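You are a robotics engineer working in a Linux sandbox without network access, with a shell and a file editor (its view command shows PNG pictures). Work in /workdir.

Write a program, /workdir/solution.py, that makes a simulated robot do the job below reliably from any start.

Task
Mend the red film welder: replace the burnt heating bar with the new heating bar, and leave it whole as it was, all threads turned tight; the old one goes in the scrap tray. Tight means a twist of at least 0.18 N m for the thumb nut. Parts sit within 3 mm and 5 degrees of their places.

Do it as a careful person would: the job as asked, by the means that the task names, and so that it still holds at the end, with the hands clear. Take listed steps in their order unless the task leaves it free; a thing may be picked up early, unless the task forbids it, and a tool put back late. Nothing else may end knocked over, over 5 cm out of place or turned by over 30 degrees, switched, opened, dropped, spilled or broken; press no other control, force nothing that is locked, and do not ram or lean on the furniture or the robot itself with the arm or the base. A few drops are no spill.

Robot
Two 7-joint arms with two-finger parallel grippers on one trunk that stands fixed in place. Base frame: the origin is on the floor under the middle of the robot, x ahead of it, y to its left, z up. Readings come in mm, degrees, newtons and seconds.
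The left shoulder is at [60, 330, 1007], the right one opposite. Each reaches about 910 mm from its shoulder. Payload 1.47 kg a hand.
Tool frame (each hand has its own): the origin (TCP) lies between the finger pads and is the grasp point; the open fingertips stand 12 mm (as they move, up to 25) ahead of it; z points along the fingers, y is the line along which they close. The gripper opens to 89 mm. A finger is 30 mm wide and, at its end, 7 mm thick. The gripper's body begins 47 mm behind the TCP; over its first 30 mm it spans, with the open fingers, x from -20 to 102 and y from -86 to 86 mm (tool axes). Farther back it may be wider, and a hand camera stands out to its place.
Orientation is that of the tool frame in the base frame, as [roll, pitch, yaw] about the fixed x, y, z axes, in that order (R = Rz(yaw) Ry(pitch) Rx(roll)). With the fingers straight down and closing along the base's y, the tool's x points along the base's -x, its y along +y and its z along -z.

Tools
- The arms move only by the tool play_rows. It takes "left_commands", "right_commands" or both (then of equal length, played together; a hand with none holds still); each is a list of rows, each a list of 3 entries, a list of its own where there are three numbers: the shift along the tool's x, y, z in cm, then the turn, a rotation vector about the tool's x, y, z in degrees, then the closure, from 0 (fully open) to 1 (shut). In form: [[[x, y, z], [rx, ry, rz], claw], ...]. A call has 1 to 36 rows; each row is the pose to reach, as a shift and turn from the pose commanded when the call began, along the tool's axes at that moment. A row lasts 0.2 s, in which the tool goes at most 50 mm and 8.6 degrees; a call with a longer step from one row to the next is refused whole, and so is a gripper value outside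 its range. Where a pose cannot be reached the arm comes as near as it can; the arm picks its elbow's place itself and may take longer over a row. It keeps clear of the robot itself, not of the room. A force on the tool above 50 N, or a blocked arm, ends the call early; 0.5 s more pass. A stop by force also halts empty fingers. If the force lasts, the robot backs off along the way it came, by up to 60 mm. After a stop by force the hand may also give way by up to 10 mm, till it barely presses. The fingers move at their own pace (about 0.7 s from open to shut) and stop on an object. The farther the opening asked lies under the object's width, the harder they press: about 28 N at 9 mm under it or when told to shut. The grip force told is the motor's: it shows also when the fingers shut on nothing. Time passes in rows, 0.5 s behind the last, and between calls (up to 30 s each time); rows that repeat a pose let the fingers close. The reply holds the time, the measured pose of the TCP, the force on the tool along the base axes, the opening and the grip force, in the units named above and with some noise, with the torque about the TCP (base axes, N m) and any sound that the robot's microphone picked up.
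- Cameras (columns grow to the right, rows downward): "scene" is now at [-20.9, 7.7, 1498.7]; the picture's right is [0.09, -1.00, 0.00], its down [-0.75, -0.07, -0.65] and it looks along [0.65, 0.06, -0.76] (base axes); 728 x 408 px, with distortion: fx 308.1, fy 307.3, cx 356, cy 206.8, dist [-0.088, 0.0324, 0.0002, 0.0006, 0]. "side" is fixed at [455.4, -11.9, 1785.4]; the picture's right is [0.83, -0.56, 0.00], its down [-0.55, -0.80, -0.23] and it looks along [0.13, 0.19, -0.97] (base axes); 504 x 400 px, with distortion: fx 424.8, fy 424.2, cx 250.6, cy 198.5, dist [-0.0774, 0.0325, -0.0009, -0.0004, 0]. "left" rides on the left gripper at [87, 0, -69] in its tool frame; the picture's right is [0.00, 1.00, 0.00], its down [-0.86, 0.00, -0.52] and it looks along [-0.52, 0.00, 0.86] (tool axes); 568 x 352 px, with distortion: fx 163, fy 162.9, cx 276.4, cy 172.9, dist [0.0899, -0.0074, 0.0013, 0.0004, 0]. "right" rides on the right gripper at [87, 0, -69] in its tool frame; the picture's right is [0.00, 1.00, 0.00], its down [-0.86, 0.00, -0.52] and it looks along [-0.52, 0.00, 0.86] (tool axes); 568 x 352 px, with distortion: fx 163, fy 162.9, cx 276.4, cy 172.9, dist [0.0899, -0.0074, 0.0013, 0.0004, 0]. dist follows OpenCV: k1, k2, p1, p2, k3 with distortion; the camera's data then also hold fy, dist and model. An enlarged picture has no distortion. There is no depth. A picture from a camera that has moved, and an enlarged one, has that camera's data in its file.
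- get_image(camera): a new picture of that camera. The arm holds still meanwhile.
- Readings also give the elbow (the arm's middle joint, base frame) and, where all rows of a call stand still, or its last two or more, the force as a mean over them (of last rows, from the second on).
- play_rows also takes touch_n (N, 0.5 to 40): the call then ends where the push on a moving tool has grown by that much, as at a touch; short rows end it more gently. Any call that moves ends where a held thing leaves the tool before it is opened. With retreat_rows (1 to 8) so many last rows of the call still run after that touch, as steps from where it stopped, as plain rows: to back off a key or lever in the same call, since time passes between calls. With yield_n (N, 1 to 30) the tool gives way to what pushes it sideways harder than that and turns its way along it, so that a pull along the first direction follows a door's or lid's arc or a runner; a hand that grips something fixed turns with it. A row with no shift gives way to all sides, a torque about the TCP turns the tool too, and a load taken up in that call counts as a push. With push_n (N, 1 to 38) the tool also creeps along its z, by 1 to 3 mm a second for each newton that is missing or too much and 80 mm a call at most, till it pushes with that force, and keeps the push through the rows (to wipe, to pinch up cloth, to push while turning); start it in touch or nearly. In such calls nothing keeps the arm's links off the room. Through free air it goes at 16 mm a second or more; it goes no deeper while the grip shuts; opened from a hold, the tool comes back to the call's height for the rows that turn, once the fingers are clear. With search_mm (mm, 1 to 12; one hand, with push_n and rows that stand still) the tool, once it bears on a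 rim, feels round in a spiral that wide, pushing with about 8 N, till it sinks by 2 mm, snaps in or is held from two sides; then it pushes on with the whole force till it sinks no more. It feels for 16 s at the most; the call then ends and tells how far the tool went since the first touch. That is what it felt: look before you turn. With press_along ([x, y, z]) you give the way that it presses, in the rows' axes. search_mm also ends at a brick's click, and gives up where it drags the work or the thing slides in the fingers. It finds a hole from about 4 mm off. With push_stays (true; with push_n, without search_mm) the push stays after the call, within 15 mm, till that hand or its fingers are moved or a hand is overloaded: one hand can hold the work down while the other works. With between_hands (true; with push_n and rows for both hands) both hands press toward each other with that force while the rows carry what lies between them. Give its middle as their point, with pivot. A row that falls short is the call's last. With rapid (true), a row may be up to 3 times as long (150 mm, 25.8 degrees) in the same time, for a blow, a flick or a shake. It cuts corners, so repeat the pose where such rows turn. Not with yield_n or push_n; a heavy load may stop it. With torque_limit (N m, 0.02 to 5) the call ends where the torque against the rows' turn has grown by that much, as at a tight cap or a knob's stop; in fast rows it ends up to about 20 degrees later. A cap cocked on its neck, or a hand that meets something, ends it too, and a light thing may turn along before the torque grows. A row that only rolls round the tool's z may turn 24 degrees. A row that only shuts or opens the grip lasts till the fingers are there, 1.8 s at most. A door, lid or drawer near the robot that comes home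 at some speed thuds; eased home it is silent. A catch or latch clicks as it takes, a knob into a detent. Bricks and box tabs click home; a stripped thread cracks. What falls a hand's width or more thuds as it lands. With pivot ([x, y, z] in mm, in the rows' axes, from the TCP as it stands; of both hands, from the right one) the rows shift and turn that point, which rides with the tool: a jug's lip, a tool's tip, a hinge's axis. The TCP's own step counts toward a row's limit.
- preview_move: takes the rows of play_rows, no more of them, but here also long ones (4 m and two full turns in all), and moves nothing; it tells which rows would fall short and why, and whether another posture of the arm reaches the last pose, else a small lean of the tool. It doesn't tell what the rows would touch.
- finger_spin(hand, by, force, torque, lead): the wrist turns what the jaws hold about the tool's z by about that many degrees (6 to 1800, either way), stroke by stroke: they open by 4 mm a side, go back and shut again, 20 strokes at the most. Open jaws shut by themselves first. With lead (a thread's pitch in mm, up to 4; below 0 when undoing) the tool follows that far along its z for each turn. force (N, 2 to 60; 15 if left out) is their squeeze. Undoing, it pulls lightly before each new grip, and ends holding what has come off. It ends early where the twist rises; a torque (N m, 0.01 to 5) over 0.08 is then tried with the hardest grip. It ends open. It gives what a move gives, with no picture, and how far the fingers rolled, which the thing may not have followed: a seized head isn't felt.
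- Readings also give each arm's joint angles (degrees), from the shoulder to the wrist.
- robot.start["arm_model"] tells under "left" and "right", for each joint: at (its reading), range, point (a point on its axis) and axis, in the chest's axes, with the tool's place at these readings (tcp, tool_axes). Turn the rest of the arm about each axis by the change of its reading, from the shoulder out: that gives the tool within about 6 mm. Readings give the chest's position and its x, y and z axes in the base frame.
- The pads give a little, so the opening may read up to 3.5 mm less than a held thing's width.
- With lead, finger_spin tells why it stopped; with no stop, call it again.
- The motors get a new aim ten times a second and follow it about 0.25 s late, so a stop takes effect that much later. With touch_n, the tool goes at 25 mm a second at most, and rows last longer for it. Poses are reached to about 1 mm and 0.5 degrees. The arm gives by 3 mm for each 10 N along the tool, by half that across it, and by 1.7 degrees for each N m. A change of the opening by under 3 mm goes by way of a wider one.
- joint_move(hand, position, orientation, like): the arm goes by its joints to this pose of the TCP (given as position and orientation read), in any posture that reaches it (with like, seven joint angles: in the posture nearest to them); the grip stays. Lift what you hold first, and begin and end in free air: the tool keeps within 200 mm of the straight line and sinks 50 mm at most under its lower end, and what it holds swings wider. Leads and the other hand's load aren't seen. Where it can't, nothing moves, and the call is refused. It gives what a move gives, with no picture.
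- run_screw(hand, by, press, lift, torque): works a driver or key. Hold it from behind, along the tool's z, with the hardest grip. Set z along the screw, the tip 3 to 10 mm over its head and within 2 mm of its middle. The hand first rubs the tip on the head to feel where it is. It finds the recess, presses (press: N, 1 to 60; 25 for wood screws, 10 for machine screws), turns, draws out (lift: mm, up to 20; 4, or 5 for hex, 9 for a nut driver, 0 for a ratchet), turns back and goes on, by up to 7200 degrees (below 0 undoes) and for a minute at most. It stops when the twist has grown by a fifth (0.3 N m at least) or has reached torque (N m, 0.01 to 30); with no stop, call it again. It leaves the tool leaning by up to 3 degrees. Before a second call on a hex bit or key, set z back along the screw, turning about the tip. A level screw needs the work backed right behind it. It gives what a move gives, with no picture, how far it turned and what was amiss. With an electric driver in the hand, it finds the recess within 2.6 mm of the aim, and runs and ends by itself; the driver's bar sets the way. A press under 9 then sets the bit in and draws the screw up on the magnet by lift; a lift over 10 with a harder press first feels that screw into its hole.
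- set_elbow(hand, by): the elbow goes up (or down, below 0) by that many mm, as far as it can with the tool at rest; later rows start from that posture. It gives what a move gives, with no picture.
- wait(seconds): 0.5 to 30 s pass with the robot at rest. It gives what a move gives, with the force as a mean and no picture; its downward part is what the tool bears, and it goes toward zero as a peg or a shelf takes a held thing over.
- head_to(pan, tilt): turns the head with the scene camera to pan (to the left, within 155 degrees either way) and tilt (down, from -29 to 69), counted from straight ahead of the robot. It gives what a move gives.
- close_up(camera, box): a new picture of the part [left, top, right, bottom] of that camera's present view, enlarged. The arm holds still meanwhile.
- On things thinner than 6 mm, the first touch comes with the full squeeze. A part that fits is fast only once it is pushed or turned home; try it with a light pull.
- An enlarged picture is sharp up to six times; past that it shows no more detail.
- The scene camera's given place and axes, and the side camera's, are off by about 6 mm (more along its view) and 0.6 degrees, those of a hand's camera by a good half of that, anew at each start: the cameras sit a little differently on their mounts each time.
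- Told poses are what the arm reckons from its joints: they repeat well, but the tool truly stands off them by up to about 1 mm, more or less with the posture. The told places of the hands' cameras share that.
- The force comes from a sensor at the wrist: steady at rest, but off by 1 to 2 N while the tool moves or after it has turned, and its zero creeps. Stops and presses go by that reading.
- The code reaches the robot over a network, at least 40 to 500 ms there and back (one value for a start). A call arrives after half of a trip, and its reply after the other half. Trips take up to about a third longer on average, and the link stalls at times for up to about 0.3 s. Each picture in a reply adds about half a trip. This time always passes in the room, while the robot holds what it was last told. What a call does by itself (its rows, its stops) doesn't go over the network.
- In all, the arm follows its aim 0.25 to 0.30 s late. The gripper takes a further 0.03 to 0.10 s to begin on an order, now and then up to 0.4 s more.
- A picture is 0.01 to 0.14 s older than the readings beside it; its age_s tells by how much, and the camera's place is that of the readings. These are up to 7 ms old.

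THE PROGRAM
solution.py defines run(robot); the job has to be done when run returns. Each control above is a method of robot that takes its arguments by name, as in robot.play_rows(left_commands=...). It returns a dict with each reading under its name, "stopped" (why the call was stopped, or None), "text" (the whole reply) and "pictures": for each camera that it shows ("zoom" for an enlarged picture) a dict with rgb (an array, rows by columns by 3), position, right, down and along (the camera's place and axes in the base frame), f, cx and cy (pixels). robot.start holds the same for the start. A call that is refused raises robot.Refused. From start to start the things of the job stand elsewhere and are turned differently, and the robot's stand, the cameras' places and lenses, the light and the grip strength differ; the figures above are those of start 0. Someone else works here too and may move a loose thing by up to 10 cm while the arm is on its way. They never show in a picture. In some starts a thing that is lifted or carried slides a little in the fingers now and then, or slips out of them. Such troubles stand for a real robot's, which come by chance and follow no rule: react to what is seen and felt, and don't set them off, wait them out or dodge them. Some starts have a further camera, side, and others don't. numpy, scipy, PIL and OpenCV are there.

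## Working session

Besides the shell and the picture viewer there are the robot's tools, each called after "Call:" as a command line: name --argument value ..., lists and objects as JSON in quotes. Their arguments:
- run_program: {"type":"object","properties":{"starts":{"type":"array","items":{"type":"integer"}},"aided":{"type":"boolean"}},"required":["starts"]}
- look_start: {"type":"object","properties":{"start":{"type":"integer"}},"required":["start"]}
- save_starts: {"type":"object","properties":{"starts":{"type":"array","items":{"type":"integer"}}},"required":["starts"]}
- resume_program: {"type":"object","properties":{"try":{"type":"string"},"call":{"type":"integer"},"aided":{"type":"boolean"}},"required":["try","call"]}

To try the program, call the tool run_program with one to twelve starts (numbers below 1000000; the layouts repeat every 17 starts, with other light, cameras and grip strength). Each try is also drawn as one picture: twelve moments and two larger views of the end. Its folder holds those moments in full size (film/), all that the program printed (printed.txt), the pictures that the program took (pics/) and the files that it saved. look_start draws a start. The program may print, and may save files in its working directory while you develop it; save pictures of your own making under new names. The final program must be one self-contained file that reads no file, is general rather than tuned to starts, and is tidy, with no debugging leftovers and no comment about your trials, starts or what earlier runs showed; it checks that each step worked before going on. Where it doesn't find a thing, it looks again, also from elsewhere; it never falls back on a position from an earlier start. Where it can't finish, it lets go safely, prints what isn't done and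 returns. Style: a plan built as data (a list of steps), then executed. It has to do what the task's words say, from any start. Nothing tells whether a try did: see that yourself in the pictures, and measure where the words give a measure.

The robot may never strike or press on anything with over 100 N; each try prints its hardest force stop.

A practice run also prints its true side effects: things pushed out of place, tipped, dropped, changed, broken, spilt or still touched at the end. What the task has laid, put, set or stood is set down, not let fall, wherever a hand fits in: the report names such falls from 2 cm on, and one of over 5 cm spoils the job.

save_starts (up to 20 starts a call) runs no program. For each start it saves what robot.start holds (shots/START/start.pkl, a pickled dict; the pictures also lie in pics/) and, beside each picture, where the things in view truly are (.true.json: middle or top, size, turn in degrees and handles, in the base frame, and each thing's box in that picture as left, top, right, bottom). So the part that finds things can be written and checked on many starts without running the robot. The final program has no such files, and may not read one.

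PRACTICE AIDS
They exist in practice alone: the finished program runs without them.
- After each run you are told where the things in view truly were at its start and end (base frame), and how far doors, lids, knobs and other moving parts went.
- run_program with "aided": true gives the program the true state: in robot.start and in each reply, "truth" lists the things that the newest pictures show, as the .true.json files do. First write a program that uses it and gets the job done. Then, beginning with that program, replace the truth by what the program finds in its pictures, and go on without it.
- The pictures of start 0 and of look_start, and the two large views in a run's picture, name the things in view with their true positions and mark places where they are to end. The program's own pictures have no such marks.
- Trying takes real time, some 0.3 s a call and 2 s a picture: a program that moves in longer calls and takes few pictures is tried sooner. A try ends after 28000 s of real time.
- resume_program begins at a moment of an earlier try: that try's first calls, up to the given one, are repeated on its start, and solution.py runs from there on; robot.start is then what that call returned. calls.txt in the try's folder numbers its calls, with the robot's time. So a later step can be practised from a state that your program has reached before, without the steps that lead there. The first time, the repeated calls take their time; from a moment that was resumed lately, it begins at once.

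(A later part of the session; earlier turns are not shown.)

```bash
cd /workdir; wc -l dev/p*.py; cat dev/p0_head.py dev/p1_hand.py
```

```text
  150 dev/p0_head.py
  262 dev/p1_hand.py
  424 dev/p2_vision.py
  143 dev/p3_parts.py
  258 dev/p4_bench.py
  634 dev/p5_job.py
  136 dev/p9_debug.py
 2007 total
"""Mend the film welder: take off nuts and cover, swap the heating bar, put everything back.

Units are mm, degrees and newtons, in the robot's base frame. A tool pose is the array
[x, y, z, heading, lean, roll]: at lean = roll = 0 the fingers point straight down and the hand's
camera stands out toward the heading. Lean turns the tool about the line along which it closes.
"""
import contextlib
import itertools
import math
from dataclasses import dataclass, replace

import cv2
import numpy as np
from scipy import ndimage, optimize, sparse
from scipy.sparse import csgraph
from scipy.spatial.transform import Rotation

UP = np.array([0.0, 0.0, 1.0])
FLAT = np.array([1.0, 1.0, 0.0])


class Trouble(Exception):
    """A step did not work out."""


# ---------------------------------------------------------------- geometry

def unit(angle):
    return np.array([math.cos(math.radians(angle)), math.sin(math.radians(angle)), 0.0])


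def bearing(vector):
    return math.degrees(math.atan2(vector[1], vector[0]))


def wrap(angle, period=360.0):
    return (angle + period / 2) % period - period / 2


def flat_distance(a, b):
    return math.hypot(a[0] - b[0], a[1] - b[1])


def yaw_matrix(angle):
    return np.column_stack([unit(angle), unit(angle + 90), UP])


def axes_of(poses):
    """The tool's axes (as columns) at one pose or at many."""
    angles = np.asarray(poses)[..., 3:6]
    return Rotation.from_euler('ZYX', angles * [1, -1, 1] + [0, 0, 180], degrees=True).as_matrix()


def pose_from(position, axes, near_heading):
    """The pose for a position and axes, or the poses for many."""
    heading, lean, roll = Rotation.from_matrix(axes).as_euler('ZYX', degrees=True).T
    angles = np.stack([near_heading + wrap(heading - near_heading), -lean, wrap(roll - 180)], axis=-1)
    return np.concatenate([position, angles], axis=-1)


def pose_with(point_in_tool, place, heading, lean=0.0, roll=0.0):
    """The pose of this orientation that brings a point of the tool to a place."""
    pose = np.array([0.0, 0.0, 0.0, heading, lean, roll])
    pose[:3] = place - axes_of(pose) @ point_in_tool
    return pose


def raised(pose, by):
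    return pose + np.array([0, 0, by, 0, 0, 0])


def at_height(pose, z):
    return raised(pose, z - pose[2])


def between(start, end, step, turn):
    """Poses on the line from start (left out) to end, at most step mm and turn degrees apart."""
    change = end - start
    count = max(1, math.ceil(max(np.linalg.norm(change[:3]) / step, np.linalg.norm(change[3:]) / turn) - 1e-6))
    return [start + change * k / count for k in range(1, count + 1)]


@dataclass
class Fit:
    """Where a thing is, and how well the picture agreed (support) on how much of it (seen)."""
    position: np.ndarray
    axes: np.ndarray
    support: float = 0.0
    seen: float = 0.0

    @property
    def yaw(self):
        return bearing(self.axes[:, 0])

    @property
    def tilt(self):
        return math.degrees(math.acos(min(1.0, abs(self.axes[2, 2]))))

    def place(self, points):
        return self.position + np.asarray(points, float) @ self.axes.T

    def local(self, points):
        return (points - self.position) @ self.axes

    def moved(self, by):
        """Shifted along (mm) and turned about (degrees) its own axes."""
        return Fit(self.place(by[:3]), self.axes @ Rotation.from_rotvec(by[3:], degrees=True).as_matrix())

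    def on(self, frame):
        return Fit(frame.place(self.position), frame.axes @ self.axes)

    def within(self, frame):
        return Fit(frame.local(self.position), frame.axes.T @ self.axes)


ORIGIN = Fit(np.zeros(3), np.eye(3))


def level(place, yaw, z=0.0):
    return Fit(np.array([place[0], place[1], z], float), yaw_matrix(yaw))


def frame_of(pose):
    return Fit(pose[:3], axes_of(pose))


@dataclass
class Box:
    centre: np.ndarray
    axes: np.ndarray
    half: np.ndarray

    def on(self, frame):
        """This box, which is given in a frame, in the base frame."""
        return Box(frame.place(self.centre), frame.axes @ self.axes, self.half)

    @property
    def top(self):
        return self.centre[2] + np.abs(self.axes[2]) @ self.half

    def corners(self, scale=1.0):
        return self.centre + (np.array(list(itertools.product((-scale, scale), repeat=3))) * self.half) @ self.axes.T

    def distance(self, points):
        outside = np.abs((points - self.centre) @ self.axes) - self.half
        return np.linalg.norm(np.maximum(outside, 0), axis=-1) + np.minimum(outside.max(axis=-1), 0)


def block(length, width, bottom, top, x=0.0, y=0.0):
    return Box(np.array([x, y, (bottom + top) / 2]), np.eye(3), np.array([length, width, top - bottom]) / 2)


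# ---------------------------------------------------------------- the arms

FULL_GAP = 89.0
TIP = 25.0
FINGER_HALF_WIDTH = 15.0
NO_LOAD = np.zeros((0, 4))
ROWS_PER_CALL = 36
WRIST_TURN = 140.0
FAR = 60.0


def closure(gap):
    return float(np.clip(1 - gap / FULL_GAP, 0, 1))


class Hand:
    """One arm: its readings, its reach, its bulk and its moves."""

    def __init__(self, robot, name):
        self.robot, self.name = robot, name
        self.side = 1 if name == 'left' else -1
        self._measure_links(robot.start)
        turned = self.side * robot.start[name + '_joint angles'][6]
        self.pose = np.array([0, 0, 0, turned + self.azimuth(robot.start[name + '_position']), 0, 0])
        self.mounts, self.offset = [], np.zeros(3)
        self.read(robot.start)
        self.aim = self.pose.copy()
        self.opening = self.gap
        self.rest = np.array([300.0, 480.0 * self.side, 1060.0, -90.0 * self.side, 0.0, 0.0])
        self.held, self.hold = None, None
        self.lens = robot.get_image(camera=name)['pictures'][name]
        self.learn_mount(View(self.lens))
        self.camera_fix, self.calibrated = np.zeros(6), False

    def _measure_links(self, start):
        model = start['arm_model'][self.name]
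        points, tool_z = np.array(model['point']), np.array(model['tool_axes'][2])
        self.shoulder = np.array(start['chest position']) + points[1] @ np.array(start['chest axes'])
        self.upper_arm = np.linalg.norm(points[3] - points[1])
        self.forearm = np.linalg.norm(points[5] - points[3])
        wrist = points[5] - np.array(model['tcp'])
        self.wrist_back = -wrist @ tool_z
        self.wrist_aside = np.linalg.norm(wrist + self.wrist_back * tool_z)

    def azimuth(self, places):
        out = np.asarray(places)[..., :2] - self.shoulder[:2]
        return np.degrees(np.arctan2(out[..., 1], out[..., 0]))

    def read(self, reply):
        name = self.name
        axes = Rotation.from_euler('xyz', reply[name + '_orientation'], degrees=True).as_matrix()
        self.told = Fit(np.array(reply[name + '_position']), axes)
        self.pose = pose_from(self.told.position + self.offset, axes, self.pose[3])
        self.gap, self.reply = reply[name + '_finger_gap'], reply

    @property
    def frame(self):
        return frame_of(self.pose)

    @property
    def load(self):
        return self.held.balls(self.hold) if self.held else NO_LOAD

    def poses_for(self, hold, fits):
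        """The poses that bring a thing, which lies at hold in the tool's frame, to each of the fits."""
        axes = np.array([fit.axes for fit in fits]) @ hold.axes.T
        positions = np.array([fit.position for fit in fits]) - axes @ hold.position
        return pose_from(positions, axes, self.azimuth(positions))

    # The hand's camera.

    def learn_mount(self, view):
        """The told places of tool and camera differ by the camera's place on the hand and by a small steady offset."""
        self.mounts.append((self.told.axes, view.told_position - self.told.position, self.told.axes.T @ view.told_axes))
        tools, aparts, turns = zip(*self.mounts)
        rows = np.vstack([np.hstack([tool, np.eye(3)]) for tool in tools] + [0.2 * np.eye(6)[3:]])
        best = np.linalg.lstsq(rows, np.append(aparts, np.zeros(3)), rcond=None)[0]
        self.aim[:3] += best[3:] - self.offset
        self.eye, self.offset = Fit(best[:3], Rotation.from_matrix(turns).mean().as_matrix()), best[3:]

    def view_from(self, frame):
        """The geometry of a picture taken with the tool in this frame."""
        eye = self.eye.on(frame)
        return View({**self.lens, 'position': eye.position, **dict(zip(('right', 'down', 'along'), eye.axes.T))})

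    def mask(self, view, frame, gap, load=True):
        for piece in hand_hulls(gap):
            view.hide(frame.place(piece))
        if load and self.held:
            view.hide(self.held.box.on(self.hold.on(frame)).corners(1.08))
        return view

    def look(self, points=None, at_load=False):
        """A picture; with points, a close-up of them. The arm creeps after a move, so its pose is taken anew."""
        if points is None:
            picture = self.robot.get_image(camera=self.name)['pictures'][self.name]
        else:
            box = self.view_from(self.frame).box_round(points)
            picture = self.robot.close_up(camera=self.name, box=box)['pictures']['zoom']
        view = View(picture, self.camera_fix)
        self.learn_mount(view)
        frame = ORIGIN.within(self.eye).on(Fit(view.told_position, view.told_axes))
        self.pose = pose_from(frame.position, frame.axes, self.pose[3])
        return self.mask(view, frame, self.gap, not at_load)

    def sees(self, poses, points, gap):
        """At which of the poses the camera has all the points in view, past the fingers and their load."""
        view = self.mask(self.view_from(ORIGIN), ORIGIN, gap)
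        view.free = cv2.erode(view.free, np.ones((9, 9)))
        pixels = view.project(np.einsum('nmi,nij->nmj', points - poses[:, None, :3], axes_of(poses)))
        inside = np.all(np.abs(pixels - view.middle) < view.middle * [0.75, 0.85], axis=-1)
        return np.all(inside & view.shows(pixels), axis=1)

    # What the arm can reach and what room it takes.

    def wrists(self, poses):
        along = axes_of(poses)[:, :, 2]
        flange = poses[:, :3] - self.wrist_back * along
        inward = self.shoulder - flange
        inward -= along * np.sum(inward * along, axis=1, keepdims=True)
        return flange + self.wrist_aside * inward / np.linalg.norm(inward, axis=1, keepdims=True)

    def spare_reach(self, poses):
        """How many mm are left to the stretched arm; below 0 where a pose is out of range."""
        poses = np.atleast_2d(poses)
        spare = self.upper_arm + self.forearm - np.linalg.norm(self.wrists(poses) - self.shoulder, axis=1)
        out = np.linalg.norm(poses[:, :2] - self.shoulder[:2], axis=1)
        cramped = (np.abs(poses[:, 3] - self.azimuth(poses)) > WRIST_TURN) | (out < 240) | (poses[:, 0] < 200)
        return np.where(cramped, -100.0, spare)

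    @staticmethod
    def finger_balls(gap):
        y = gap / 2
        return np.array([(x, s * (y + out), z, radius) for s in (-1, 1) for x, out, z, radius in (
            (-10, 4, TIP - 5, 5), (0, 4, TIP - 5, 5), (10, 4, TIP - 5, 5), (-8, 8, 4, 9), (8, 8, 4, 9),
            (0, 14, -18, 17), (0, 28, -45, 18))])

    BODY_BALLS = np.array([(0, -32, -72, 30), (0, 32, -72, 30), (0, 0, -72, 28), (0, -22, -110, 42),
                           (0, 22, -110, 42), (0, 0, -160, 48), (0, 0, -205, 52), (0, 0, -250, 56),
                           (87, 0, -72, 24), (65, 0, -112, 18)], float)

    def balls(self, poses, gap, load):
        """Centres (pose, ball, xyz) and radii of balls that stand for hand, load, wrist and forearm."""
        local = np.vstack([self.finger_balls(gap), self.BODY_BALLS, load])
        centres = poses[:, None, :3] + np.einsum('nij,mj->nmi', axes_of(poses), local[:, :3])
        wrists = self.wrists(poses)
        inward = self.shoulder - wrists
        span = np.linalg.norm(inward, axis=1, keepdims=True)
        cosine = np.clip((self.forearm ** 2 + span ** 2 - self.upper_arm ** 2) / (2 * self.forearm * span), -1, 1)
        to_elbow = cosine * inward / span + 0.7 * np.sqrt(1 - cosine ** 2) * UP
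        arm = wrists[:, None] + np.array([0, 80, 160])[:, None] * to_elbow[:, None]
        return np.concatenate([centres, arm], axis=1), np.append(local[:, 3], [55, 58, 68])

    def clearance(self, poses, boxes, gap=None, load=None):
        poses = np.atleast_2d(poses)
        centres, radii = self.balls(poses, self.gap if gap is None else gap, self.load if load is None else load)
        room = np.full(len(poses), FAR)
        for box in boxes:
            low = (centres[..., 2] - radii).min(axis=0, initial=np.inf) < box.top + FAR
            if low.any():
                room = np.minimum(room, (box.distance(centres[:, low]) - radii[low]).min(axis=1))
        return room

    # Moves.

    def rows(self, poses, gaps):
        start = axes_of(self.aim)
        turns = Rotation.from_matrix(start.T @ axes_of(poses)).as_rotvec(degrees=True)
        shifts = (np.array(poses)[:, :3] - self.aim[:3]) @ start / 10
        return [[shift.tolist(), turn.tolist(), closure(gap)] for shift, turn, gap in zip(shifts, turns, gaps)]

    def took(self, reply, poses, gaps):
        """Take in the reply to some rows, and keep track of the pose that is now commanded."""
        path = np.array([self.aim] + list(poses))
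        turned = self.side * reply[self.name + '_joint angles'][6] + self.azimuth(reply[self.name + '_position'])
        self.pose[3] = np.clip(turned, path[:, 3].min(), path[:, 3].max()) if reply['stopped'] else path[-1, 3]
        self.read(reply)
        self.opening = gaps[-1]
        error = np.abs(self.pose - path[-1])
        self.aim = self.pose.copy() if reply['stopped'] or error.max() > 4 else path[-1].copy()
        return reply['stopped']

    def play(self, poses, gaps=None, **options):
        """Run through the poses, one a row. Returns why the move was stopped, if it was."""
        gaps = [self.opening] * len(poses) if gaps is None else gaps
        for first in range(0, len(poses), ROWS_PER_CALL):
            part = poses[first:first + ROWS_PER_CALL], gaps[first:first + ROWS_PER_CALL]
            reply = self.robot.play_rows(**{self.name + '_commands': self.rows(*part)}, **options)
            if self.took(reply, *part):
                return reply['stopped']
        return None

    def move(self, *waypoints, gap=None, step=45.0, turn=8.3, rest=0, **options):
        poses, last = [], self.aim
        for waypoint in waypoints:
            poses += between(last, waypoint, step, turn)
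            last = waypoint
        poses += [last] * rest
        return self.play(poses, [self.opening if gap is None else gap] * len(poses), **options)

    def set_gap(self, gap, rest=1):
        return self.move(self.aim, gap=gap, rest=rest)

    def glide(self, *waypoints, **options):
        """A move through free air. Where it ends tells more closely which pose is commanded."""
        stopped = self.move(*waypoints, rest=1, **options)
        self.aim = (self.aim + self.pose) / 2
        return stopped

    def settle(self, target, within=0.5):
        """In free air: aim anew until place and heading are those of the target."""
        for _ in range(3):
            if max(flat_distance(self.pose, target), abs(self.pose[3] - target[3])) > within:
                self.glide(target)

    def search(self, within):
        """Press down lightly and feel round until what is held sinks."""
        self.play([self.aim] * 2, push_n=4.0, search_mm=within, press_along=(-UP @ axes_of(self.aim)).tolist())
        self.aim = self.pose.copy()

    def route(self, goal, boxes, height, gap):
        """Waypoints to the goal: straight, or else at the travel height and round whatever stands up that high."""
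        def free(start, end):
            poses = np.array([start] + between(start, end, 12, 6))
            spare, clear = self.spare_reach(poses), self.clearance(poses, boxes, gap)
            return spare.min() >= min(4, spare[0] - 1, spare[-1] - 1) and clear.min() >= min(22, clear[0] - 2, clear[-1] - 2)

        if free(self.aim, goal):
            return [goal]
        first, last = (at_height(pose, max(pose[2], height)) for pose in (self.aim, goal))
        way, rest = [first], [last] if free(first, last) else self.detour(first, last, boxes, gap)
        while rest:
            farthest = next((k for k in range(len(rest) - 1, 0, -1) if free(way[-1], rest[k])), 0)
            way, rest = way + [rest[farthest]], rest[farthest + 1:]
        way = [self.aim] + way + [goal]
        return [end for start, end in zip(way, way[1:]) if np.abs(end - start).max() > 0.01]

    def detour(self, first, last, boxes, gap):
        """The cheapest chain of poses through a lattice that is laid beside the straight line."""
        line, count = np.array([first] + between(first, last, 20, 10)), 22
        aside = np.moveaxis(np.mgrid[-count:count + 1, -count:count + 1], 0, -1) * 22.0
        lattice = line[:, None, None] + np.pad(aside, ((0, 0), (0, 0), (0, 4)))
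        poses, cells = lattice.reshape(-1, 6), np.arange(lattice[..., 0].size).reshape(lattice.shape[:3])
        start, end = cells[0, count, count], cells[-1, count, count]
        spare, room = self.spare_reach(poses), np.zeros(len(poses))
        usable = spare >= min(4, spare[start], spare[end])
        room[usable] = self.clearance(poses[usable], [box for box in boxes if box.top > first[2] - 150], gap)
        usable &= room >= min(12, room[start], room[end])
        padded = np.pad(cells, 1, mode='edge')
        nearby = np.lib.stride_tricks.sliding_window_view(padded, (3, 3, 3)).reshape(-1, 27)
        froms, tos = np.nonzero(usable[:, None] & usable[nearby])
        froms, tos = np.unique(np.column_stack([froms, nearby[froms, tos]]), axis=0).T
        costs = (np.linalg.norm(poses[tos] - poses[froms], axis=1) + 1) * (1 + np.maximum(0, 45 - room[tos]) / 6)
        graph = sparse.csr_matrix((costs, (froms, tos)), shape=(len(poses), len(poses)))
        came_from, chain = csgraph.dijkstra(graph, indices=start, return_predecessors=True)[1], [end]
        while came_from[chain[0]] != start:
            if came_from[chain[0]] < 0:
                raise Trouble(f'the {self.name} hand has no free way')
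            chain.insert(0, came_from[chain[0]])
        return list(poses[chain])
```

```bash
cd /workdir; cat dev/p2_vision.py
```

```text
# ---------------------------------------------------------------- pictures

def tip_depth(gap):
    """How far the fingertips stand ahead of the TCP: they swing on links of 54 mm."""
    return TIP - 54 + math.sqrt(54 ** 2 - (gap / 2 - 9) ** 2)


def hand_hulls(gap):
    """Corner points (tool frame) of the convex pieces of the hand that its own camera sees."""
    tip, y = tip_depth(gap), gap / 2
    pieces = [[(x, s * 55, z) for x in (-22, 22) for s in (-1, 1) for z in (-45, -70)]]
    for s in (-1, 1):
        pieces.append([(x, s * (y + out), tip + z) for x in (-16, 16) for out, z in ((0, 0.5), (8, 0.5), (9, -20), (0, -42))])
        pieces.append([(x, s * (y + out), tip + z) for x in (-14, 14) for out, z in ((4, -16), (16, -16), (28, -36), (4, -45))])
        pieces.append([(x, s * out, z) for x in (-14, 14)
                       for out, z in ((y + 6, tip - 40), (y + 28, tip - 34), (y + 46, -56), (30, -70), (12, -50))])
    return [np.array(piece, float) for piece in pieces]


class View:
    """A picture with its camera's geometry, corrected by a fix (mm and degrees, in the camera's axes)."""

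    def __init__(self, picture, fix=np.zeros(6)):
        self.picture, self.rgb = picture, picture['rgb']
        self.focal = np.array([picture['f'], picture.get('fy', picture['f'])])
        self.middle = np.array([picture['cx'], picture['cy']])
        self.distortion = np.array(picture.get('dist', np.zeros(5)), float)
        self.told_position = np.array(picture['position'], float)
        self.told_axes = np.column_stack([picture['right'], picture['down'], picture['along']])
        self.position, self.axes = self.corrected(fix)
        self.free = np.ones(self.rgb.shape[:2], np.uint8)
        self._tones = None

    def hide(self, corners):
        """Leave out what lies behind a convex thing."""
        local = (corners - self.position) @ self.axes
        pixels = self.pixels(local[:, :2] / np.maximum(local[:, 2:], 5))
        cv2.fillConvexPoly(self.free, cv2.convexHull(np.clip(pixels, -2e4, 2e4).astype(np.int32)), 0)

    def keep(self, corners):
        """Leave out all but a convex thing."""
        free, self.free = self.free, np.ones_like(self.free)
        self.hide(corners)
        self.free = free * (1 - self.free)

    def box_round(self, points):
        """The part of the picture that holds the points, for a close-up."""
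        size = np.array(self.rgb.shape[1::-1])
        pixels = np.clip(self.project(points), 0, size)
        low, high = pixels.min(axis=0), pixels.max(axis=0)
        half = size / 2 * np.clip(((high - low + 4) / size).max(), 1 / 6, 1)
        middle = np.clip((low + high) / 2, half, size - half)
        return [int(value) for value in np.round([*(middle - half), *(middle + half)])]

    def corrected(self, fix):
        return (self.told_position + self.told_axes @ fix[:3],
                self.told_axes @ Rotation.from_rotvec(fix[3:], degrees=True).as_matrix())

    @property
    def tones(self):
        """The picture on a scale on which an edge counts about alike in light and in shade."""
        if self._tones is None:
            self._tones = np.log(cv2.GaussianBlur(self.rgb.astype(np.float32), (0, 0), 0.8) + 40)
        return self._tones

    def pixels(self, slopes):
        x, y = slopes[..., 0], slopes[..., 1]
        k1, k2, p1, p2, k3 = self.distortion
        r2 = np.minimum(x * x + y * y, 6.0)
        radial = 1 + r2 * (k1 + r2 * (k2 + r2 * k3))
        bent = np.stack([x * radial + 2 * p1 * x * y + p2 * (r2 + 2 * x * x),
                         y * radial + p1 * (r2 + 2 * y * y) + 2 * p2 * x * y], axis=-1)
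        return bent * self.focal + self.middle

    def project(self, points, fix=None):
        position, axes = (self.position, self.axes) if fix is None else self.corrected(fix)
        local = (points - position) @ axes
        return np.where(local[..., 2:] > 5, self.pixels(local[..., :2] / np.maximum(local[..., 2:], 5)), -1e4)

    def sample(self, image, pixels):
        pixels = np.asarray(pixels, np.float32)
        grid = pixels if pixels.ndim == 3 else pixels[None]
        values = cv2.remap(image, grid[..., 0], grid[..., 1], cv2.INTER_LINEAR)
        return values if pixels.ndim == 3 else values[0]

    def shows(self, pixels):
        return self.sample(self.free * np.uint8(255), pixels) == 255

    def scale_at(self, point):
        """Pixels for each mm, square to the line of sight."""
        return self.focal[0] / max(20.0, (point - self.position) @ self.axes[:, 2])


class Map:
    """A view redrawn as seen from straight above a level plane (or square to any plane)."""

    def __init__(self, view, centre, half_size, grain, axes=np.eye(3)):
        self.centre, self.grain, self.axes = centre, grain, axes
        count = np.ceil(np.broadcast_to(half_size, 2) / grain).astype(int)
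        self.origin = centre - axes[:, :2] @ (count * grain)
        cells = np.stack(np.meshgrid(np.arange(2 * count[0] + 1), np.arange(2 * count[1] + 1)), axis=-1)
        self.points = self.place(cells)
        pixels = view.project(self.points)
        blur = 0.4 * grain * view.scale_at(centre)
        self.tones = view.sample(cv2.GaussianBlur(view.tones, (0, 0), blur) if blur > 0.6 else view.tones, pixels)
        self.rgb = np.exp(self.tones) - 40
        self.valid = ndimage.binary_erosion(view.shows(pixels), iterations=2, border_value=1)

    def place(self, cells):
        return self.origin + (np.asarray(cells) * self.grain) @ self.axes[:, :2].T

    def near(self, within):
        return np.linalg.norm(self.points - self.centre, axis=-1) <= within

    def mean(self, values, where):
        where = where & self.valid
        return values[where].sum() / max(where.sum(), 1)

    def standing_out(self, colour, size):
        """How much more of a colour (a mix of the tones) each cell has than is usual within so many mm."""
        tone = self.tones @ np.array(colour, np.float32)
        tone = np.where(self.valid, tone - np.median(tone[self.valid]), 0)
        usual = cv2.medianBlur(np.clip(128 + 100 * tone, 0, 255).astype(np.uint8), int(size / self.grain) | 1)
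        return tone - (usual - 128.0) / 100

    def edge_maps(self, spread, full):
        """For each of BINS directions: how surely an edge square to it runs near each cell (0 to 1)."""
        dx, dy = (cv2.Sobel(self.tones, cv2.CV_32F, *order, scale=1 / 8) for order in ((1, 0), (0, 1)))
        xx, yy, xy = (dx * dx).sum(-1), (dy * dy).sum(-1), (dx * dy).sum(-1)
        direction = 0.5 * np.arctan2(2 * xy, xx - yy)
        power = np.hypot(xx - yy, 2 * xy)
        strength = power / (power + full ** 2) * self.valid
        maps = [strength * np.cos(direction - math.pi * k / BINS) ** 8 for k in range(BINS)]
        return [cv2.GaussianBlur(m.astype(np.float32), (0, 0), spread) for m in maps]


BINS = 12


@dataclass
class Outline:
    """Points on a thing's edges in its own frame, with the edges' directions and weights."""
    points: np.ndarray
    tangents: np.ndarray
    weights: np.ndarray

    def __add__(self, other):
        return Outline(np.vstack([self.points, other.points]), np.vstack([self.tangents, other.tangents]),
                       np.append(self.weights, other.weights))

    @property
    def radius(self):
        return np.linalg.norm(self.points, axis=1).max()

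    def on(self, frame):
        return Outline(frame.place(self.points), self.tangents @ frame.axes.T, self.weights)

    def only(self, chosen):
        return Outline(self.points[chosen], self.tangents[chosen], self.weights[chosen])

    def flattened(self, eye):
        """As it looks from the eye, drawn on its plane z = 0."""
        here, ahead = (eye + (points - eye) * eye[2] / (eye[2] - points[:, 2:])
                       for points in (self.points, self.points + self.tangents))
        return Outline(here, ahead - here, self.weights)


def ring(radius, count, weight=1.0):
    angles = np.arange(count) * 360 / count
    return Outline(np.array([radius * unit(a) for a in angles]),
                   np.array([unit(a + 90) for a in angles]), np.full(count, weight))


def polyline(corners, spacing, weight=1.0):
    corners = np.array([(x, y, 0.0) for x, y in corners])
    points, tangents = [], []
    for a, b in zip(corners, corners[1:]):
        length = np.linalg.norm(b - a)
        count = max(2, round(length / spacing))
        points += [a + (b - a) * (k + 1) / (count + 1) for k in range(count)]
        tangents += [(b - a) / length] * count
    return Outline(np.array(points), np.array(tangents), np.full(len(points), weight))


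def rectangle(length, width, spacing, weight=1.0):
    return polyline(np.array([(1, 1), (-1, 1), (-1, -1), (1, -1), (1, 1)]) * [length / 2, width / 2], spacing, weight)


def match_outline(chart, outline, angles, within, spread, full, count, apart):
    """The best places of a flat outline within so many mm of a map's middle."""
    edges = chart.edge_maps(spread, full)
    pad = int(outline.radius / chart.grain) + 2
    edges = [np.pad(edge, pad) for edge in edges]
    rows, columns = chart.valid.shape
    best, best_angle = np.zeros((rows, columns), np.float32), np.zeros((rows, columns), np.float32)
    for angle in angles:
        turn = yaw_matrix(angle)
        offsets = np.round(outline.points @ turn.T / chart.grain).astype(int) + pad
        bins = [round((bearing(t) + 90) * BINS / 180) % BINS for t in outline.tangents @ turn.T]
        total = np.zeros((rows, columns), np.float32)
        for (x, y, _), k, weight in zip(offsets, bins, outline.weights / outline.weights.sum()):
            total += np.float32(weight) * edges[k][y:y + rows, x:x + columns]
        best_angle[total > best] = angle
        best = np.maximum(best, total)
    best *= chart.near(within)
    found = []
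    for _ in range(count):
        row, column = np.unravel_index(best.argmax(), best.shape)
        found.append(Fit(chart.place([column, row]), chart.axes @ yaw_matrix(best_angle[row, column]), best[row, column]))
        cv2.circle(best, (int(column), int(row)), int(apart / chart.grain), 0, -1)
    return found


def find_edges(view, outline, fit, reach):
    """For each visible point of the outline, the strongest edge within reach (mm) across it."""
    points = fit.place(outline.points)
    pixels = view.project(points)
    along = view.project(points + 0.2 * outline.tangents @ fit.axes.T) - pixels
    along /= np.maximum(np.linalg.norm(along, axis=1, keepdims=True), 1e-9)
    across = along[:, ::-1] * [1, -1]
    scales = np.array([view.scale_at(point) for point in points])
    steps = np.linspace(-1, 1, 41)[None] * np.maximum(reach * scales, 1.8)[:, None]
    line = pixels[:, None] + steps[..., None] * across[:, None]
    rise = 0.0
    for aside in (-1.5, 0.0, 1.5):
        shifted = line + aside * along[:, None]
        rise = rise + (view.sample(view.tones, shifted + 0.7 * across[:, None])
                       - view.sample(view.tones, shifted - 0.7 * across[:, None])) / 3
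    strength = np.linalg.norm(rise, axis=-1)
    liked = strength * np.exp(-0.8 * np.linspace(-1, 1, 41) ** 2)
    peaks = (strength[:, 1:-1] >= strength[:, :-2]) & (strength[:, 1:-1] >= strength[:, 2:])
    best = np.argmax(liked[:, 1:-1] * peaks, axis=1) + 1
    index = np.arange(len(points))
    inside = view.shows(line[:, 0]) | view.shows(line[:, -1])
    inside &= view.shows(pixels) & (pixels.min(axis=1) > 4) & ((view.rgb.shape[1::-1] - pixels).min(axis=1) > 5)
    power = strength[index, best] * peaks[index, best - 1]
    return line[index, best], across, scales, inside * power ** 2 / (power ** 2 + 0.04 ** 2), inside


def fit_outline(views, outline, fit, freedom, reaches=(1.5, 0.8, 0.5)):
    """Move an outline onto the edges in the views.

    freedom: how far it may be expected to be off, along (mm) and about (degrees) its own axes.
    """
    freedom, change = np.maximum(freedom, 1e-3), np.zeros(6)

    def misses(by):
        points = fit.moved(by).place(outline.points)
        return np.concatenate([((view.project(points) - edge[0]) * edge[1]).sum(axis=1) / edge[2]
                               for view, edge in zip(views, edges)])

    for reach in reaches:
        edges = [find_edges(view, outline, fit.moved(change), reach) for view in views]
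        sure = np.concatenate([edge[3] for edge in edges])
        weights = np.tile(outline.weights, len(views))
        noise = np.concatenate([np.maximum(0.3 * reach, 0.35 / edge[2]) for edge in edges])
        miss = misses(change)
        slopes = np.column_stack([(misses(change + 0.01 * e) - miss) / 0.01 for e in np.eye(6)])
        step = np.zeros(6)
        for _ in range(8):
            trust = sure * weights / noise ** 2 / (1 + ((miss + slopes @ step) / noise) ** 2) ** 2
            step = -np.linalg.solve(slopes.T @ (slopes * trust[:, None]) + np.diag(freedom ** -2.0),
                                    slopes.T @ (trust * miss) + change / freedom ** 2)
        change = change + step
    result = fit.moved(change)
    inside = np.concatenate([edge[4] for edge in edges])
    agree = sure * (np.abs(misses(change)) < 1.5 * noise)
    result.support = float((agree * weights).sum() / max((inside * weights).sum(), 1e-6))
    result.seen = float(outline.weights @ np.any([edge[4] for edge in edges], axis=0) / outline.weights.sum())
    return result


@dataclass
class Mark:
    """A small round feature with the edges near it, by which a thing is located closely."""
    outline: Outline
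    radius: float
    turns: tuple = (0,)

    def edges(self, eye):
        """The edges that show from the eye."""
        return self.outline

    def find(self, view, guess, within):
        grain, eye = max(0.3, within / 50, 0.8 / view.scale_at(guess.position)), guess.local(view.position)
        edges = self.edges(eye)
        flat = edges.flattened(eye)
        chart = Map(view, guess.position, within + flat.radius + 2, grain, guess.axes)
        fits = [fit_outline([view], edges, place.moved([0, 0, 0, 0, 0, turn]), np.array([4, 4, 3, 0, 0, 10]))
                for place in match_outline(chart, flat, (0,), within, 1.3, 0.03, 4, 2) + [guess] for turn in self.turns]
        return max(fits, key=lambda fit: fit.support * min(fit.seen, 0.7))

    def rim(self, place, more=0.0):
        return np.array([place + (self.radius + more) * unit(angle) for angle in range(0, 360, 60)])


@dataclass
class Stud(Mark):
    """The top of a bare stud. The outline is that of the ground it stands in, which may be firm or loose."""
    thread: float = 0.0
    firm: bool = True
    covers: tuple = ()

    def edges(self, eye, ground=True):
        toward, slope = unit(bearing(eye)), math.hypot(*eye[:2]) / eye[2]
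        aside, rim = np.cross(UP, toward), ring(self.radius, 24)
        sides = np.array([side * self.radius * aside - UP * depth for side in (-1, 1)
                          for depth in np.linspace(2, self.thread, min(8, int(self.thread * slope)))]).reshape(-1, 3)
        edges = (ring(self.radius - 1, 20) + rim.on(level((0, 0), 0, -1.2)).only(rim.points @ toward < 0.1 + 3 * (slope < 0.5))
                 + ring(self.radius, 24, 2.0).on(level((0, 0), 0, -self.thread)).only(rim.points @ toward > 0)
                 + Outline(sides, np.tile(UP, (len(sides), 1)), np.ones(len(sides))))
        if not ground:
            return edges
        points = self.outline.points
        rays = points + np.linspace(0.005, 0.3, 60)[:, None, None] * (eye - points)
        stud = (np.linalg.norm(rays[..., :2], axis=-1) < self.radius + 0.5) & (rays[..., 2] < 0)
        return edges + self.outline.only(~np.any([stud] + [box.distance(rays) < 0.8 for box in self.covers], axis=(0, 1)))

    def find(self, view, guess, within):
        rough = super().find(view, guess, within)
        edges = self.edges(guess.local(view.position), self.firm)
        fit = fit_outline([view], edges, rough, np.array([0.6, 0.6, 0.6 * self.firm, 0, 0, self.firm]), (0.8, 0.5, 0.4))
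        return Fit(fit.position, fit.axes, rough.support, rough.seen)


def ray_miss(view, point, sighted, fix=None):
    """How far (mm, right and down in the picture) a point lies beside the line of sight to another."""
    return (view.project(point, fix) - view.project(sighted)) / view.scale_at(sighted)


def fit_sightings(sightings, guess, freedom):
    """Move a frame so that its points lie where they were seen; sightings are (point, view, place found)."""
    def misses(by):
        return np.concatenate([ray_miss(view, guess.moved(by).place(point), place) for point, view, place in sightings])

    scale = np.maximum(freedom, 1e-3)
    best = optimize.least_squares(lambda x: np.append(misses(x * scale) / 0.2, x), np.zeros(6)).x * scale
    return guess.moved(best), np.abs(misses(best)).max()


def solve_camera(sightings, guess):
    """A camera's correction and a thing's frame that agree with the sightings, and how far each then misses."""
    scale = np.array([3, 3, 3, 0.4, 0.4, 0.4, 30, 30, 0.7, 10])

    def misses(x):
        frame = guess.moved([*x[6:9], 0, 0, x[9]])
        return np.array([ray_miss(view, frame.place(point), place, x[:6]) for point, view, place in sightings])

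    x = optimize.least_squares(lambda x: np.append(misses(x * scale) / 0.15, x), np.zeros(10)).x
    x = optimize.least_squares(lambda x: np.append(np.arcsinh(misses(x * scale) / 0.15), x), x).x * scale
    return x[:6], guess.moved([*x[6:8], 0, 0, 0, x[9]]), np.linalg.norm(misses(x), axis=1)


def tints(rgb):
    """How much redder than green, and greener than blue, colours are; alike in light and shade."""
    tones = np.log(np.maximum(rgb, 0) + 8.0)
    return tones[..., 0] - tones[..., 1], tones[..., 1] - tones[..., 2]


def ramp(values, low, high):
    return np.clip((values - low) / (high - low), 0, 1)


def redness(rgb):
    red, yellow = tints(rgb)
    return ramp(red, 0.42, 0.7) * ramp(red - yellow, -0.25, 0.05)


def yellowness(rgb):
    red, yellow = tints(rgb)
    return ramp(yellow - red, 0.55, 0.95)


def warmth(rgb):
    return ramp(tints(rgb)[0], -0.15, 0.2)


def match_patch(chart, shade, size, angles, margin, within, pair=0.0):
    """Where a rectangle (or a pair side by side) on a map has most of a shade and its margin least."""
    layers = np.dstack([shade * chart.valid, chart.valid]).astype(np.float32)
    middle = (np.array(shade.shape[::-1]) - 1) / 2
    near = chart.near(within)
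    inner, outer = (tuple(2 * round(side / chart.grain / 2) + 1 for side in np.add(size, more)) for more in (0, 2 * margin))
    best = Fit(chart.centre, np.eye(3))
    for angle in angles:
        turn = cv2.getRotationMatrix2D(tuple(middle), float(angle), 1.0)
        turned = cv2.warpAffine(layers, turn, shade.shape[::-1])
        inside, whole = (cv2.boxFilter(turned, -1, box, normalize=False, borderType=cv2.BORDER_CONSTANT)
                         for box in (inner, outer))
        around, area = whole - inside, np.prod(inner)
        score = (inside[..., 0] / (0.7 * inside[..., 1] + 0.3 * area)
                 - around[..., 0] / (0.7 * around[..., 1] + 0.3 * (np.prod(outer) - area)))
        score = near * np.minimum(*(np.roll(score, side * round(pair / 2 / chart.grain), axis=0) for side in (-1, 1)))
        row, column = np.unravel_index(score.argmax(), score.shape)
        if score[row, column] > best.support:
            place = chart.place(cv2.invertAffineTransform(turn) @ [column, row, 1])
            best = Fit(place, yaw_matrix(angle), float(score[row, column]))
    return best


def fit_shape(view, shade, shape, start):
    """Slide and turn a shape on its plane until it has the shade. Its boxes, drawn in order, come with weights."""
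    gain = ((2 * shade - 1) * view.free).astype(np.float32)

    def drawn(by):
        fit, image = Fit(start.position + [by[0], by[1], 0], yaw_matrix(start.yaw + by[2])), np.zeros_like(view.free)
        for box, weight in shape:
            pixels = view.project(box.on(fit).corners())
            if np.abs(pixels).max() < 5000:
                cv2.fillConvexPoly(image, cv2.convexHull(np.round(pixels * 16).astype(np.int32)), 255 * weight, cv2.LINE_AA, 4)
        return fit, image

    change = np.zeros(3)
    for size in (1.0, 1.0, 0.3):
        simplex = change + size * np.vstack([np.zeros(3), np.diag([20.0, 20.0, 5.0])])
        change = optimize.minimize(lambda by: -float(np.vdot(drawn(by)[1], gain)), change, method='Nelder-Mead',
                                   options=dict(initial_simplex=simplex, xatol=0.3, fatol=np.inf, maxfev=150)).x
    fit, image = drawn(change)
    visible = image * view.free / 255
    fit.support = float((visible * shade).sum() / (visible.sum() + 30))
    fit.seen = float(view.shows(view.project(np.vstack([box.on(fit).corners(0.7) for box, weight in shape if weight == 1]))).mean())
    return fit
```

```bash
cd /workdir; cat dev/p3_parts.py
```

```text
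# ---------------------------------------------------------------- the things

BOARD_TOP, TABLE_TOP = 740.0, 730.0
BED_TOP, SLEEVE_TOP, STUD_TOP = 784.0, 799.7, 811.0
TRAY_FLOOR, TRAY_RIM, RAIL_TOP = 744.0, 765.0, 750.0
HOLE_X, PITCH, THREAD_TRAVEL = 95.0, 1.0, 6.0

# Shapes in frames that lie on the floor; the welder's is midway between its studs, with x away from the hinge.
GROUND = block(4000, 4000, 0, BOARD_TOP)
BOARD = block(880, 340, BOARD_TOP - 1, BOARD_TOP)
TRAY = block(260, 85, BOARD_TOP, TRAY_RIM)
TRAY_SHELL = ([block(260, 85, BOARD_TOP, TRAY_FLOOR)] + [block(260, 3, BOARD_TOP, TRAY_RIM, y=y) for y in (-41, 41)]
              + [block(3, 85, BOARD_TOP, TRAY_RIM, x=x) for x in (-128.5, 128.5)])
RAILS = [block(230, 10, BOARD_TOP, RAIL_TOP, y=y) for y in (-55, 55)]
WELDER_BASE = block(298, 74, 747, BED_TOP, x=-30)
WELDER_STACK = block(224, 28, BED_TOP, 798)
STACK_WITH_NUTS = block(224, 28, BED_TOP, 814)
STUDS = [block(6, 6, BED_TOP, STUD_TOP, x=x) for x in (-HOLE_X, HOLE_X)]
WELDER_HINGE = block(32, 44, 780, 831, x=-162)
ARM_FRAME = Fit(np.array([-162.0, 0.0, 825.0]), Rotation.from_euler('y', -112, degrees=True).as_matrix())
WELDER_ARM = block(270, 34, -10, 12, x=130).on(ARM_FRAME)
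ARM_PAD = block(160, 20, -22, -10, x=162).on(ARM_FRAME)
ARM_HANDLE = block(70, 30, 12, 24, x=228).on(ARM_FRAME)
UNDER_ARM = block(130, 40, TABLE_TOP, BED_TOP, x=-215)

NUT_MARK = Mark(polyline([14 * unit(30 * k)[:2] for k in range(13)], 1.8) + ring(3.3, 24, 1.3), 14.0, (0, 10, 20))
BAR_MARK = Mark(ring(3.8, 24) + polyline([(-18, 9), (12, 9), (12, -9), (-18, -9)], 2.0), 7.0)
COVER_MARK = Mark(ring(3.8, 24) + polyline([(-18, 13), (17, 13), (17, -13), (-18, -13)], 2.5), 8.0)
BED_END = (polyline([(-22, 15), (15, 15)], 3.0) + polyline([(15, 15), (15, -15)], 1.2)
           + polyline([(15, -15), (-22, -15)], 3.0)).on(level((0, 0), 0, BED_TOP - STUD_TOP))
STUD_IN_BED = Stud(BED_END, 3.0, thread=STUD_TOP - SLEEVE_TOP)
STUD_IN_BAR = replace(STUD_IN_BED, covers=(block(214, 18, BED_TOP - STUD_TOP, 792 - STUD_TOP, x=-HOLE_X),))
STUD_IN_COVER = replace(STUD_IN_BED, outline=COVER_MARK.outline.on(level((0, 0), 0, 800 - STUD_TOP)), firm=False)


@dataclass(eq=False)
class Part:
    """A loose part. Its frame lies in its top face; it lies on the 'welder' or the 'bench', in a 'hand' or is 'lost'."""
    name: str
    size: tuple
    mark: Mark
    contrast: tuple
    seat: np.ndarray
    lies: str = 'welder'
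    fit: Fit = None

    @property
    def is_nut(self):
        return self.mark is NUT_MARK

    @property
    def holes(self):
        return [level((0, 0), 0)] if self.is_nut else [level((HOLE_X, 0), 0), level((-HOLE_X, 0), 180)]

    @property
    def outline(self):
        if self.is_nut:
            return self.mark.outline
        return sum((self.mark.outline.on(hole) for hole in self.holes), rectangle(*self.size[:2], 6.0))

    @property
    def box(self):
        return block(*self.size[:2], -self.size[2], 0)

    @property
    def bottom(self):
        return self.box.on(self.fit).corners()[:, 2].min()

    def rims(self, fit, more):
        return np.vstack([self.mark.rim(hole.on(fit).position, more) for hole in self.holes])

    def balls(self, fit):
        length, width, height = self.size
        centres = [(x, 0, -height / 2) for x in np.linspace(-1, 1, 1 if self.is_nut else 13) * (length - width) / 2]
        return np.column_stack([fit.place(centres), np.full(len(centres), width / 2 + 1)])

    def hold(self, turn, along, lean):
        """Where the part lies in the tool's frame when the fingertips take it just above its underside."""
        from_corner = FINGER_HALF_WIDTH - 0.3 * abs(lean)
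        above = (1.8 if self.is_nut else 0.8) + from_corner * math.sin(math.radians(abs(lean)))
        pose = pose_with([-0.3 * lean, 0, TIP], np.array([along, 0, above - self.size[2]]), turn, lean)
        return level((0, 0), 0).within(frame_of(pose))

    def rolled(self, fit, roll):
        """The fit turned about the middle line of the part's underside."""
        return fit.moved([0, 0, -self.size[2], roll, 0, 0]).moved([0, 0, self.size[2], 0, 0, 0])


def find_block(view, shade, box, near, within, step=4, margin=20.0):
    """A first guess at a block's frame, from its colour."""
    chart = Map(view, FLAT * near + UP * box.centre[2], within + box.half[0] + margin, max(4.0, box.half[0] / 60))
    fit = match_patch(chart, shade(chart.rgb), 2 * box.half[:2], range(0, 180, step), margin, within)
    return level(fit.position, fit.yaw)


def find_welder(view, near, within, yaw=None):
    """The arm tells the ends apart; where the heading is known it counts for little."""
    base, shade = find_block(view, redness, WELDER_BASE, near, within), redness(view.rgb)
    yaws = (base.yaw, base.yaw + 180) if yaw is None else (yaw + wrap(base.yaw - yaw, 180),)
    starts = [level(base.position - WELDER_BASE.centre[0] * unit(turn), turn) for turn in yaws]
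    starts += [] if yaw is None else [level(near, yaw)]
    shape = [(WELDER_BASE, 1), (WELDER_STACK, 0), (WELDER_ARM, 1 if yaw is None else 0.1), (ARM_PAD, 0), (ARM_HANDLE, 0)]
    return max((fit_shape(view, shade, shape, start) for start in starts), key=lambda fit: fit.support * fit.seen)


def find_tray(view, near, within):
    return fit_shape(view, yellowness(view.rgb), [(TRAY, 1)], find_block(view, yellowness, TRAY, near, within))


def find_board(view, near):
    return fit_shape(view, warmth(view.rgb), [(BOARD, 1)], find_block(view, warmth, BOARD, near, 330, 3, 35.0))


def find_rails(view, bar):
    chart = Map(view, FLAT * bar.position + UP * (RAIL_TOP - 3), 230.0, 2.0)
    light = chart.tones[..., 1]
    groove = ramp(cv2.morphologyEx(light, cv2.MORPH_BLACKHAT, np.ones((13, 13))), 0.05, 0.25)
    rails = match_patch(chart, groove, (150, 10), bar.yaw + 90 + np.arange(-20, 21, 2), 10, 120, pair=110)
    return Fit(FLAT * rails.position, rails.axes, rails.support)


def search_part(view, part, near, within, top):
    """Likely places of a part that lies flat with its top at this height, the best first."""
    centre = FLAT * near + UP * top
    chart = Map(view, centre, within + part.outline.radius, max(1.5, within / 180, 0.8 / view.scale_at(centre)))
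    if not chart.valid.any():
        return []
    shade = ramp(chart.standing_out(part.contrast, 70), 0.06, 0.2)
    spots = ramp(np.abs(chart.standing_out((0, 1, 0), 15)), 0.04, 0.25)
    angles = np.arange(0, 1 if part.is_nut else 180, 2)
    places = [match_patch(chart, shade, part.size[:2], angles, 10, within)]
    if not part.is_nut:
        places.append(match_patch(chart, spots, (5, 5), angles, 3, within, pair=2 * HOLE_X).moved([0, 0, 0, 0, 0, 90]))
    places += match_outline(chart, part.outline, angles[::2], within, 1.2, 0.08, 4, 12)
    fits = [fit_outline([view], part.outline, place, np.array([5, 5, 1, 0, 0, 3]), (4.0, 2.0, 1.0)) for place in places]
    for fit in fits:
        face = chart.mean(shade, part.box.on(fit).distance(chart.points) < 1.5)
        aparts = [np.linalg.norm(chart.points - hole.on(fit).position, axis=-1) for hole in part.holes]
        holes = np.mean([chart.mean(spots, apart < 3) - chart.mean(spots, np.abs(apart - 6.5) < 1.5) for apart in aparts])
        fit.support = (fit.support + 0.5 * face + 0.7 * ramp(holes, 0, 0.6)) / 2.2 * min(fit.seen + 0.3, 1)
    return sorted(fits, key=lambda fit: -fit.support)
```

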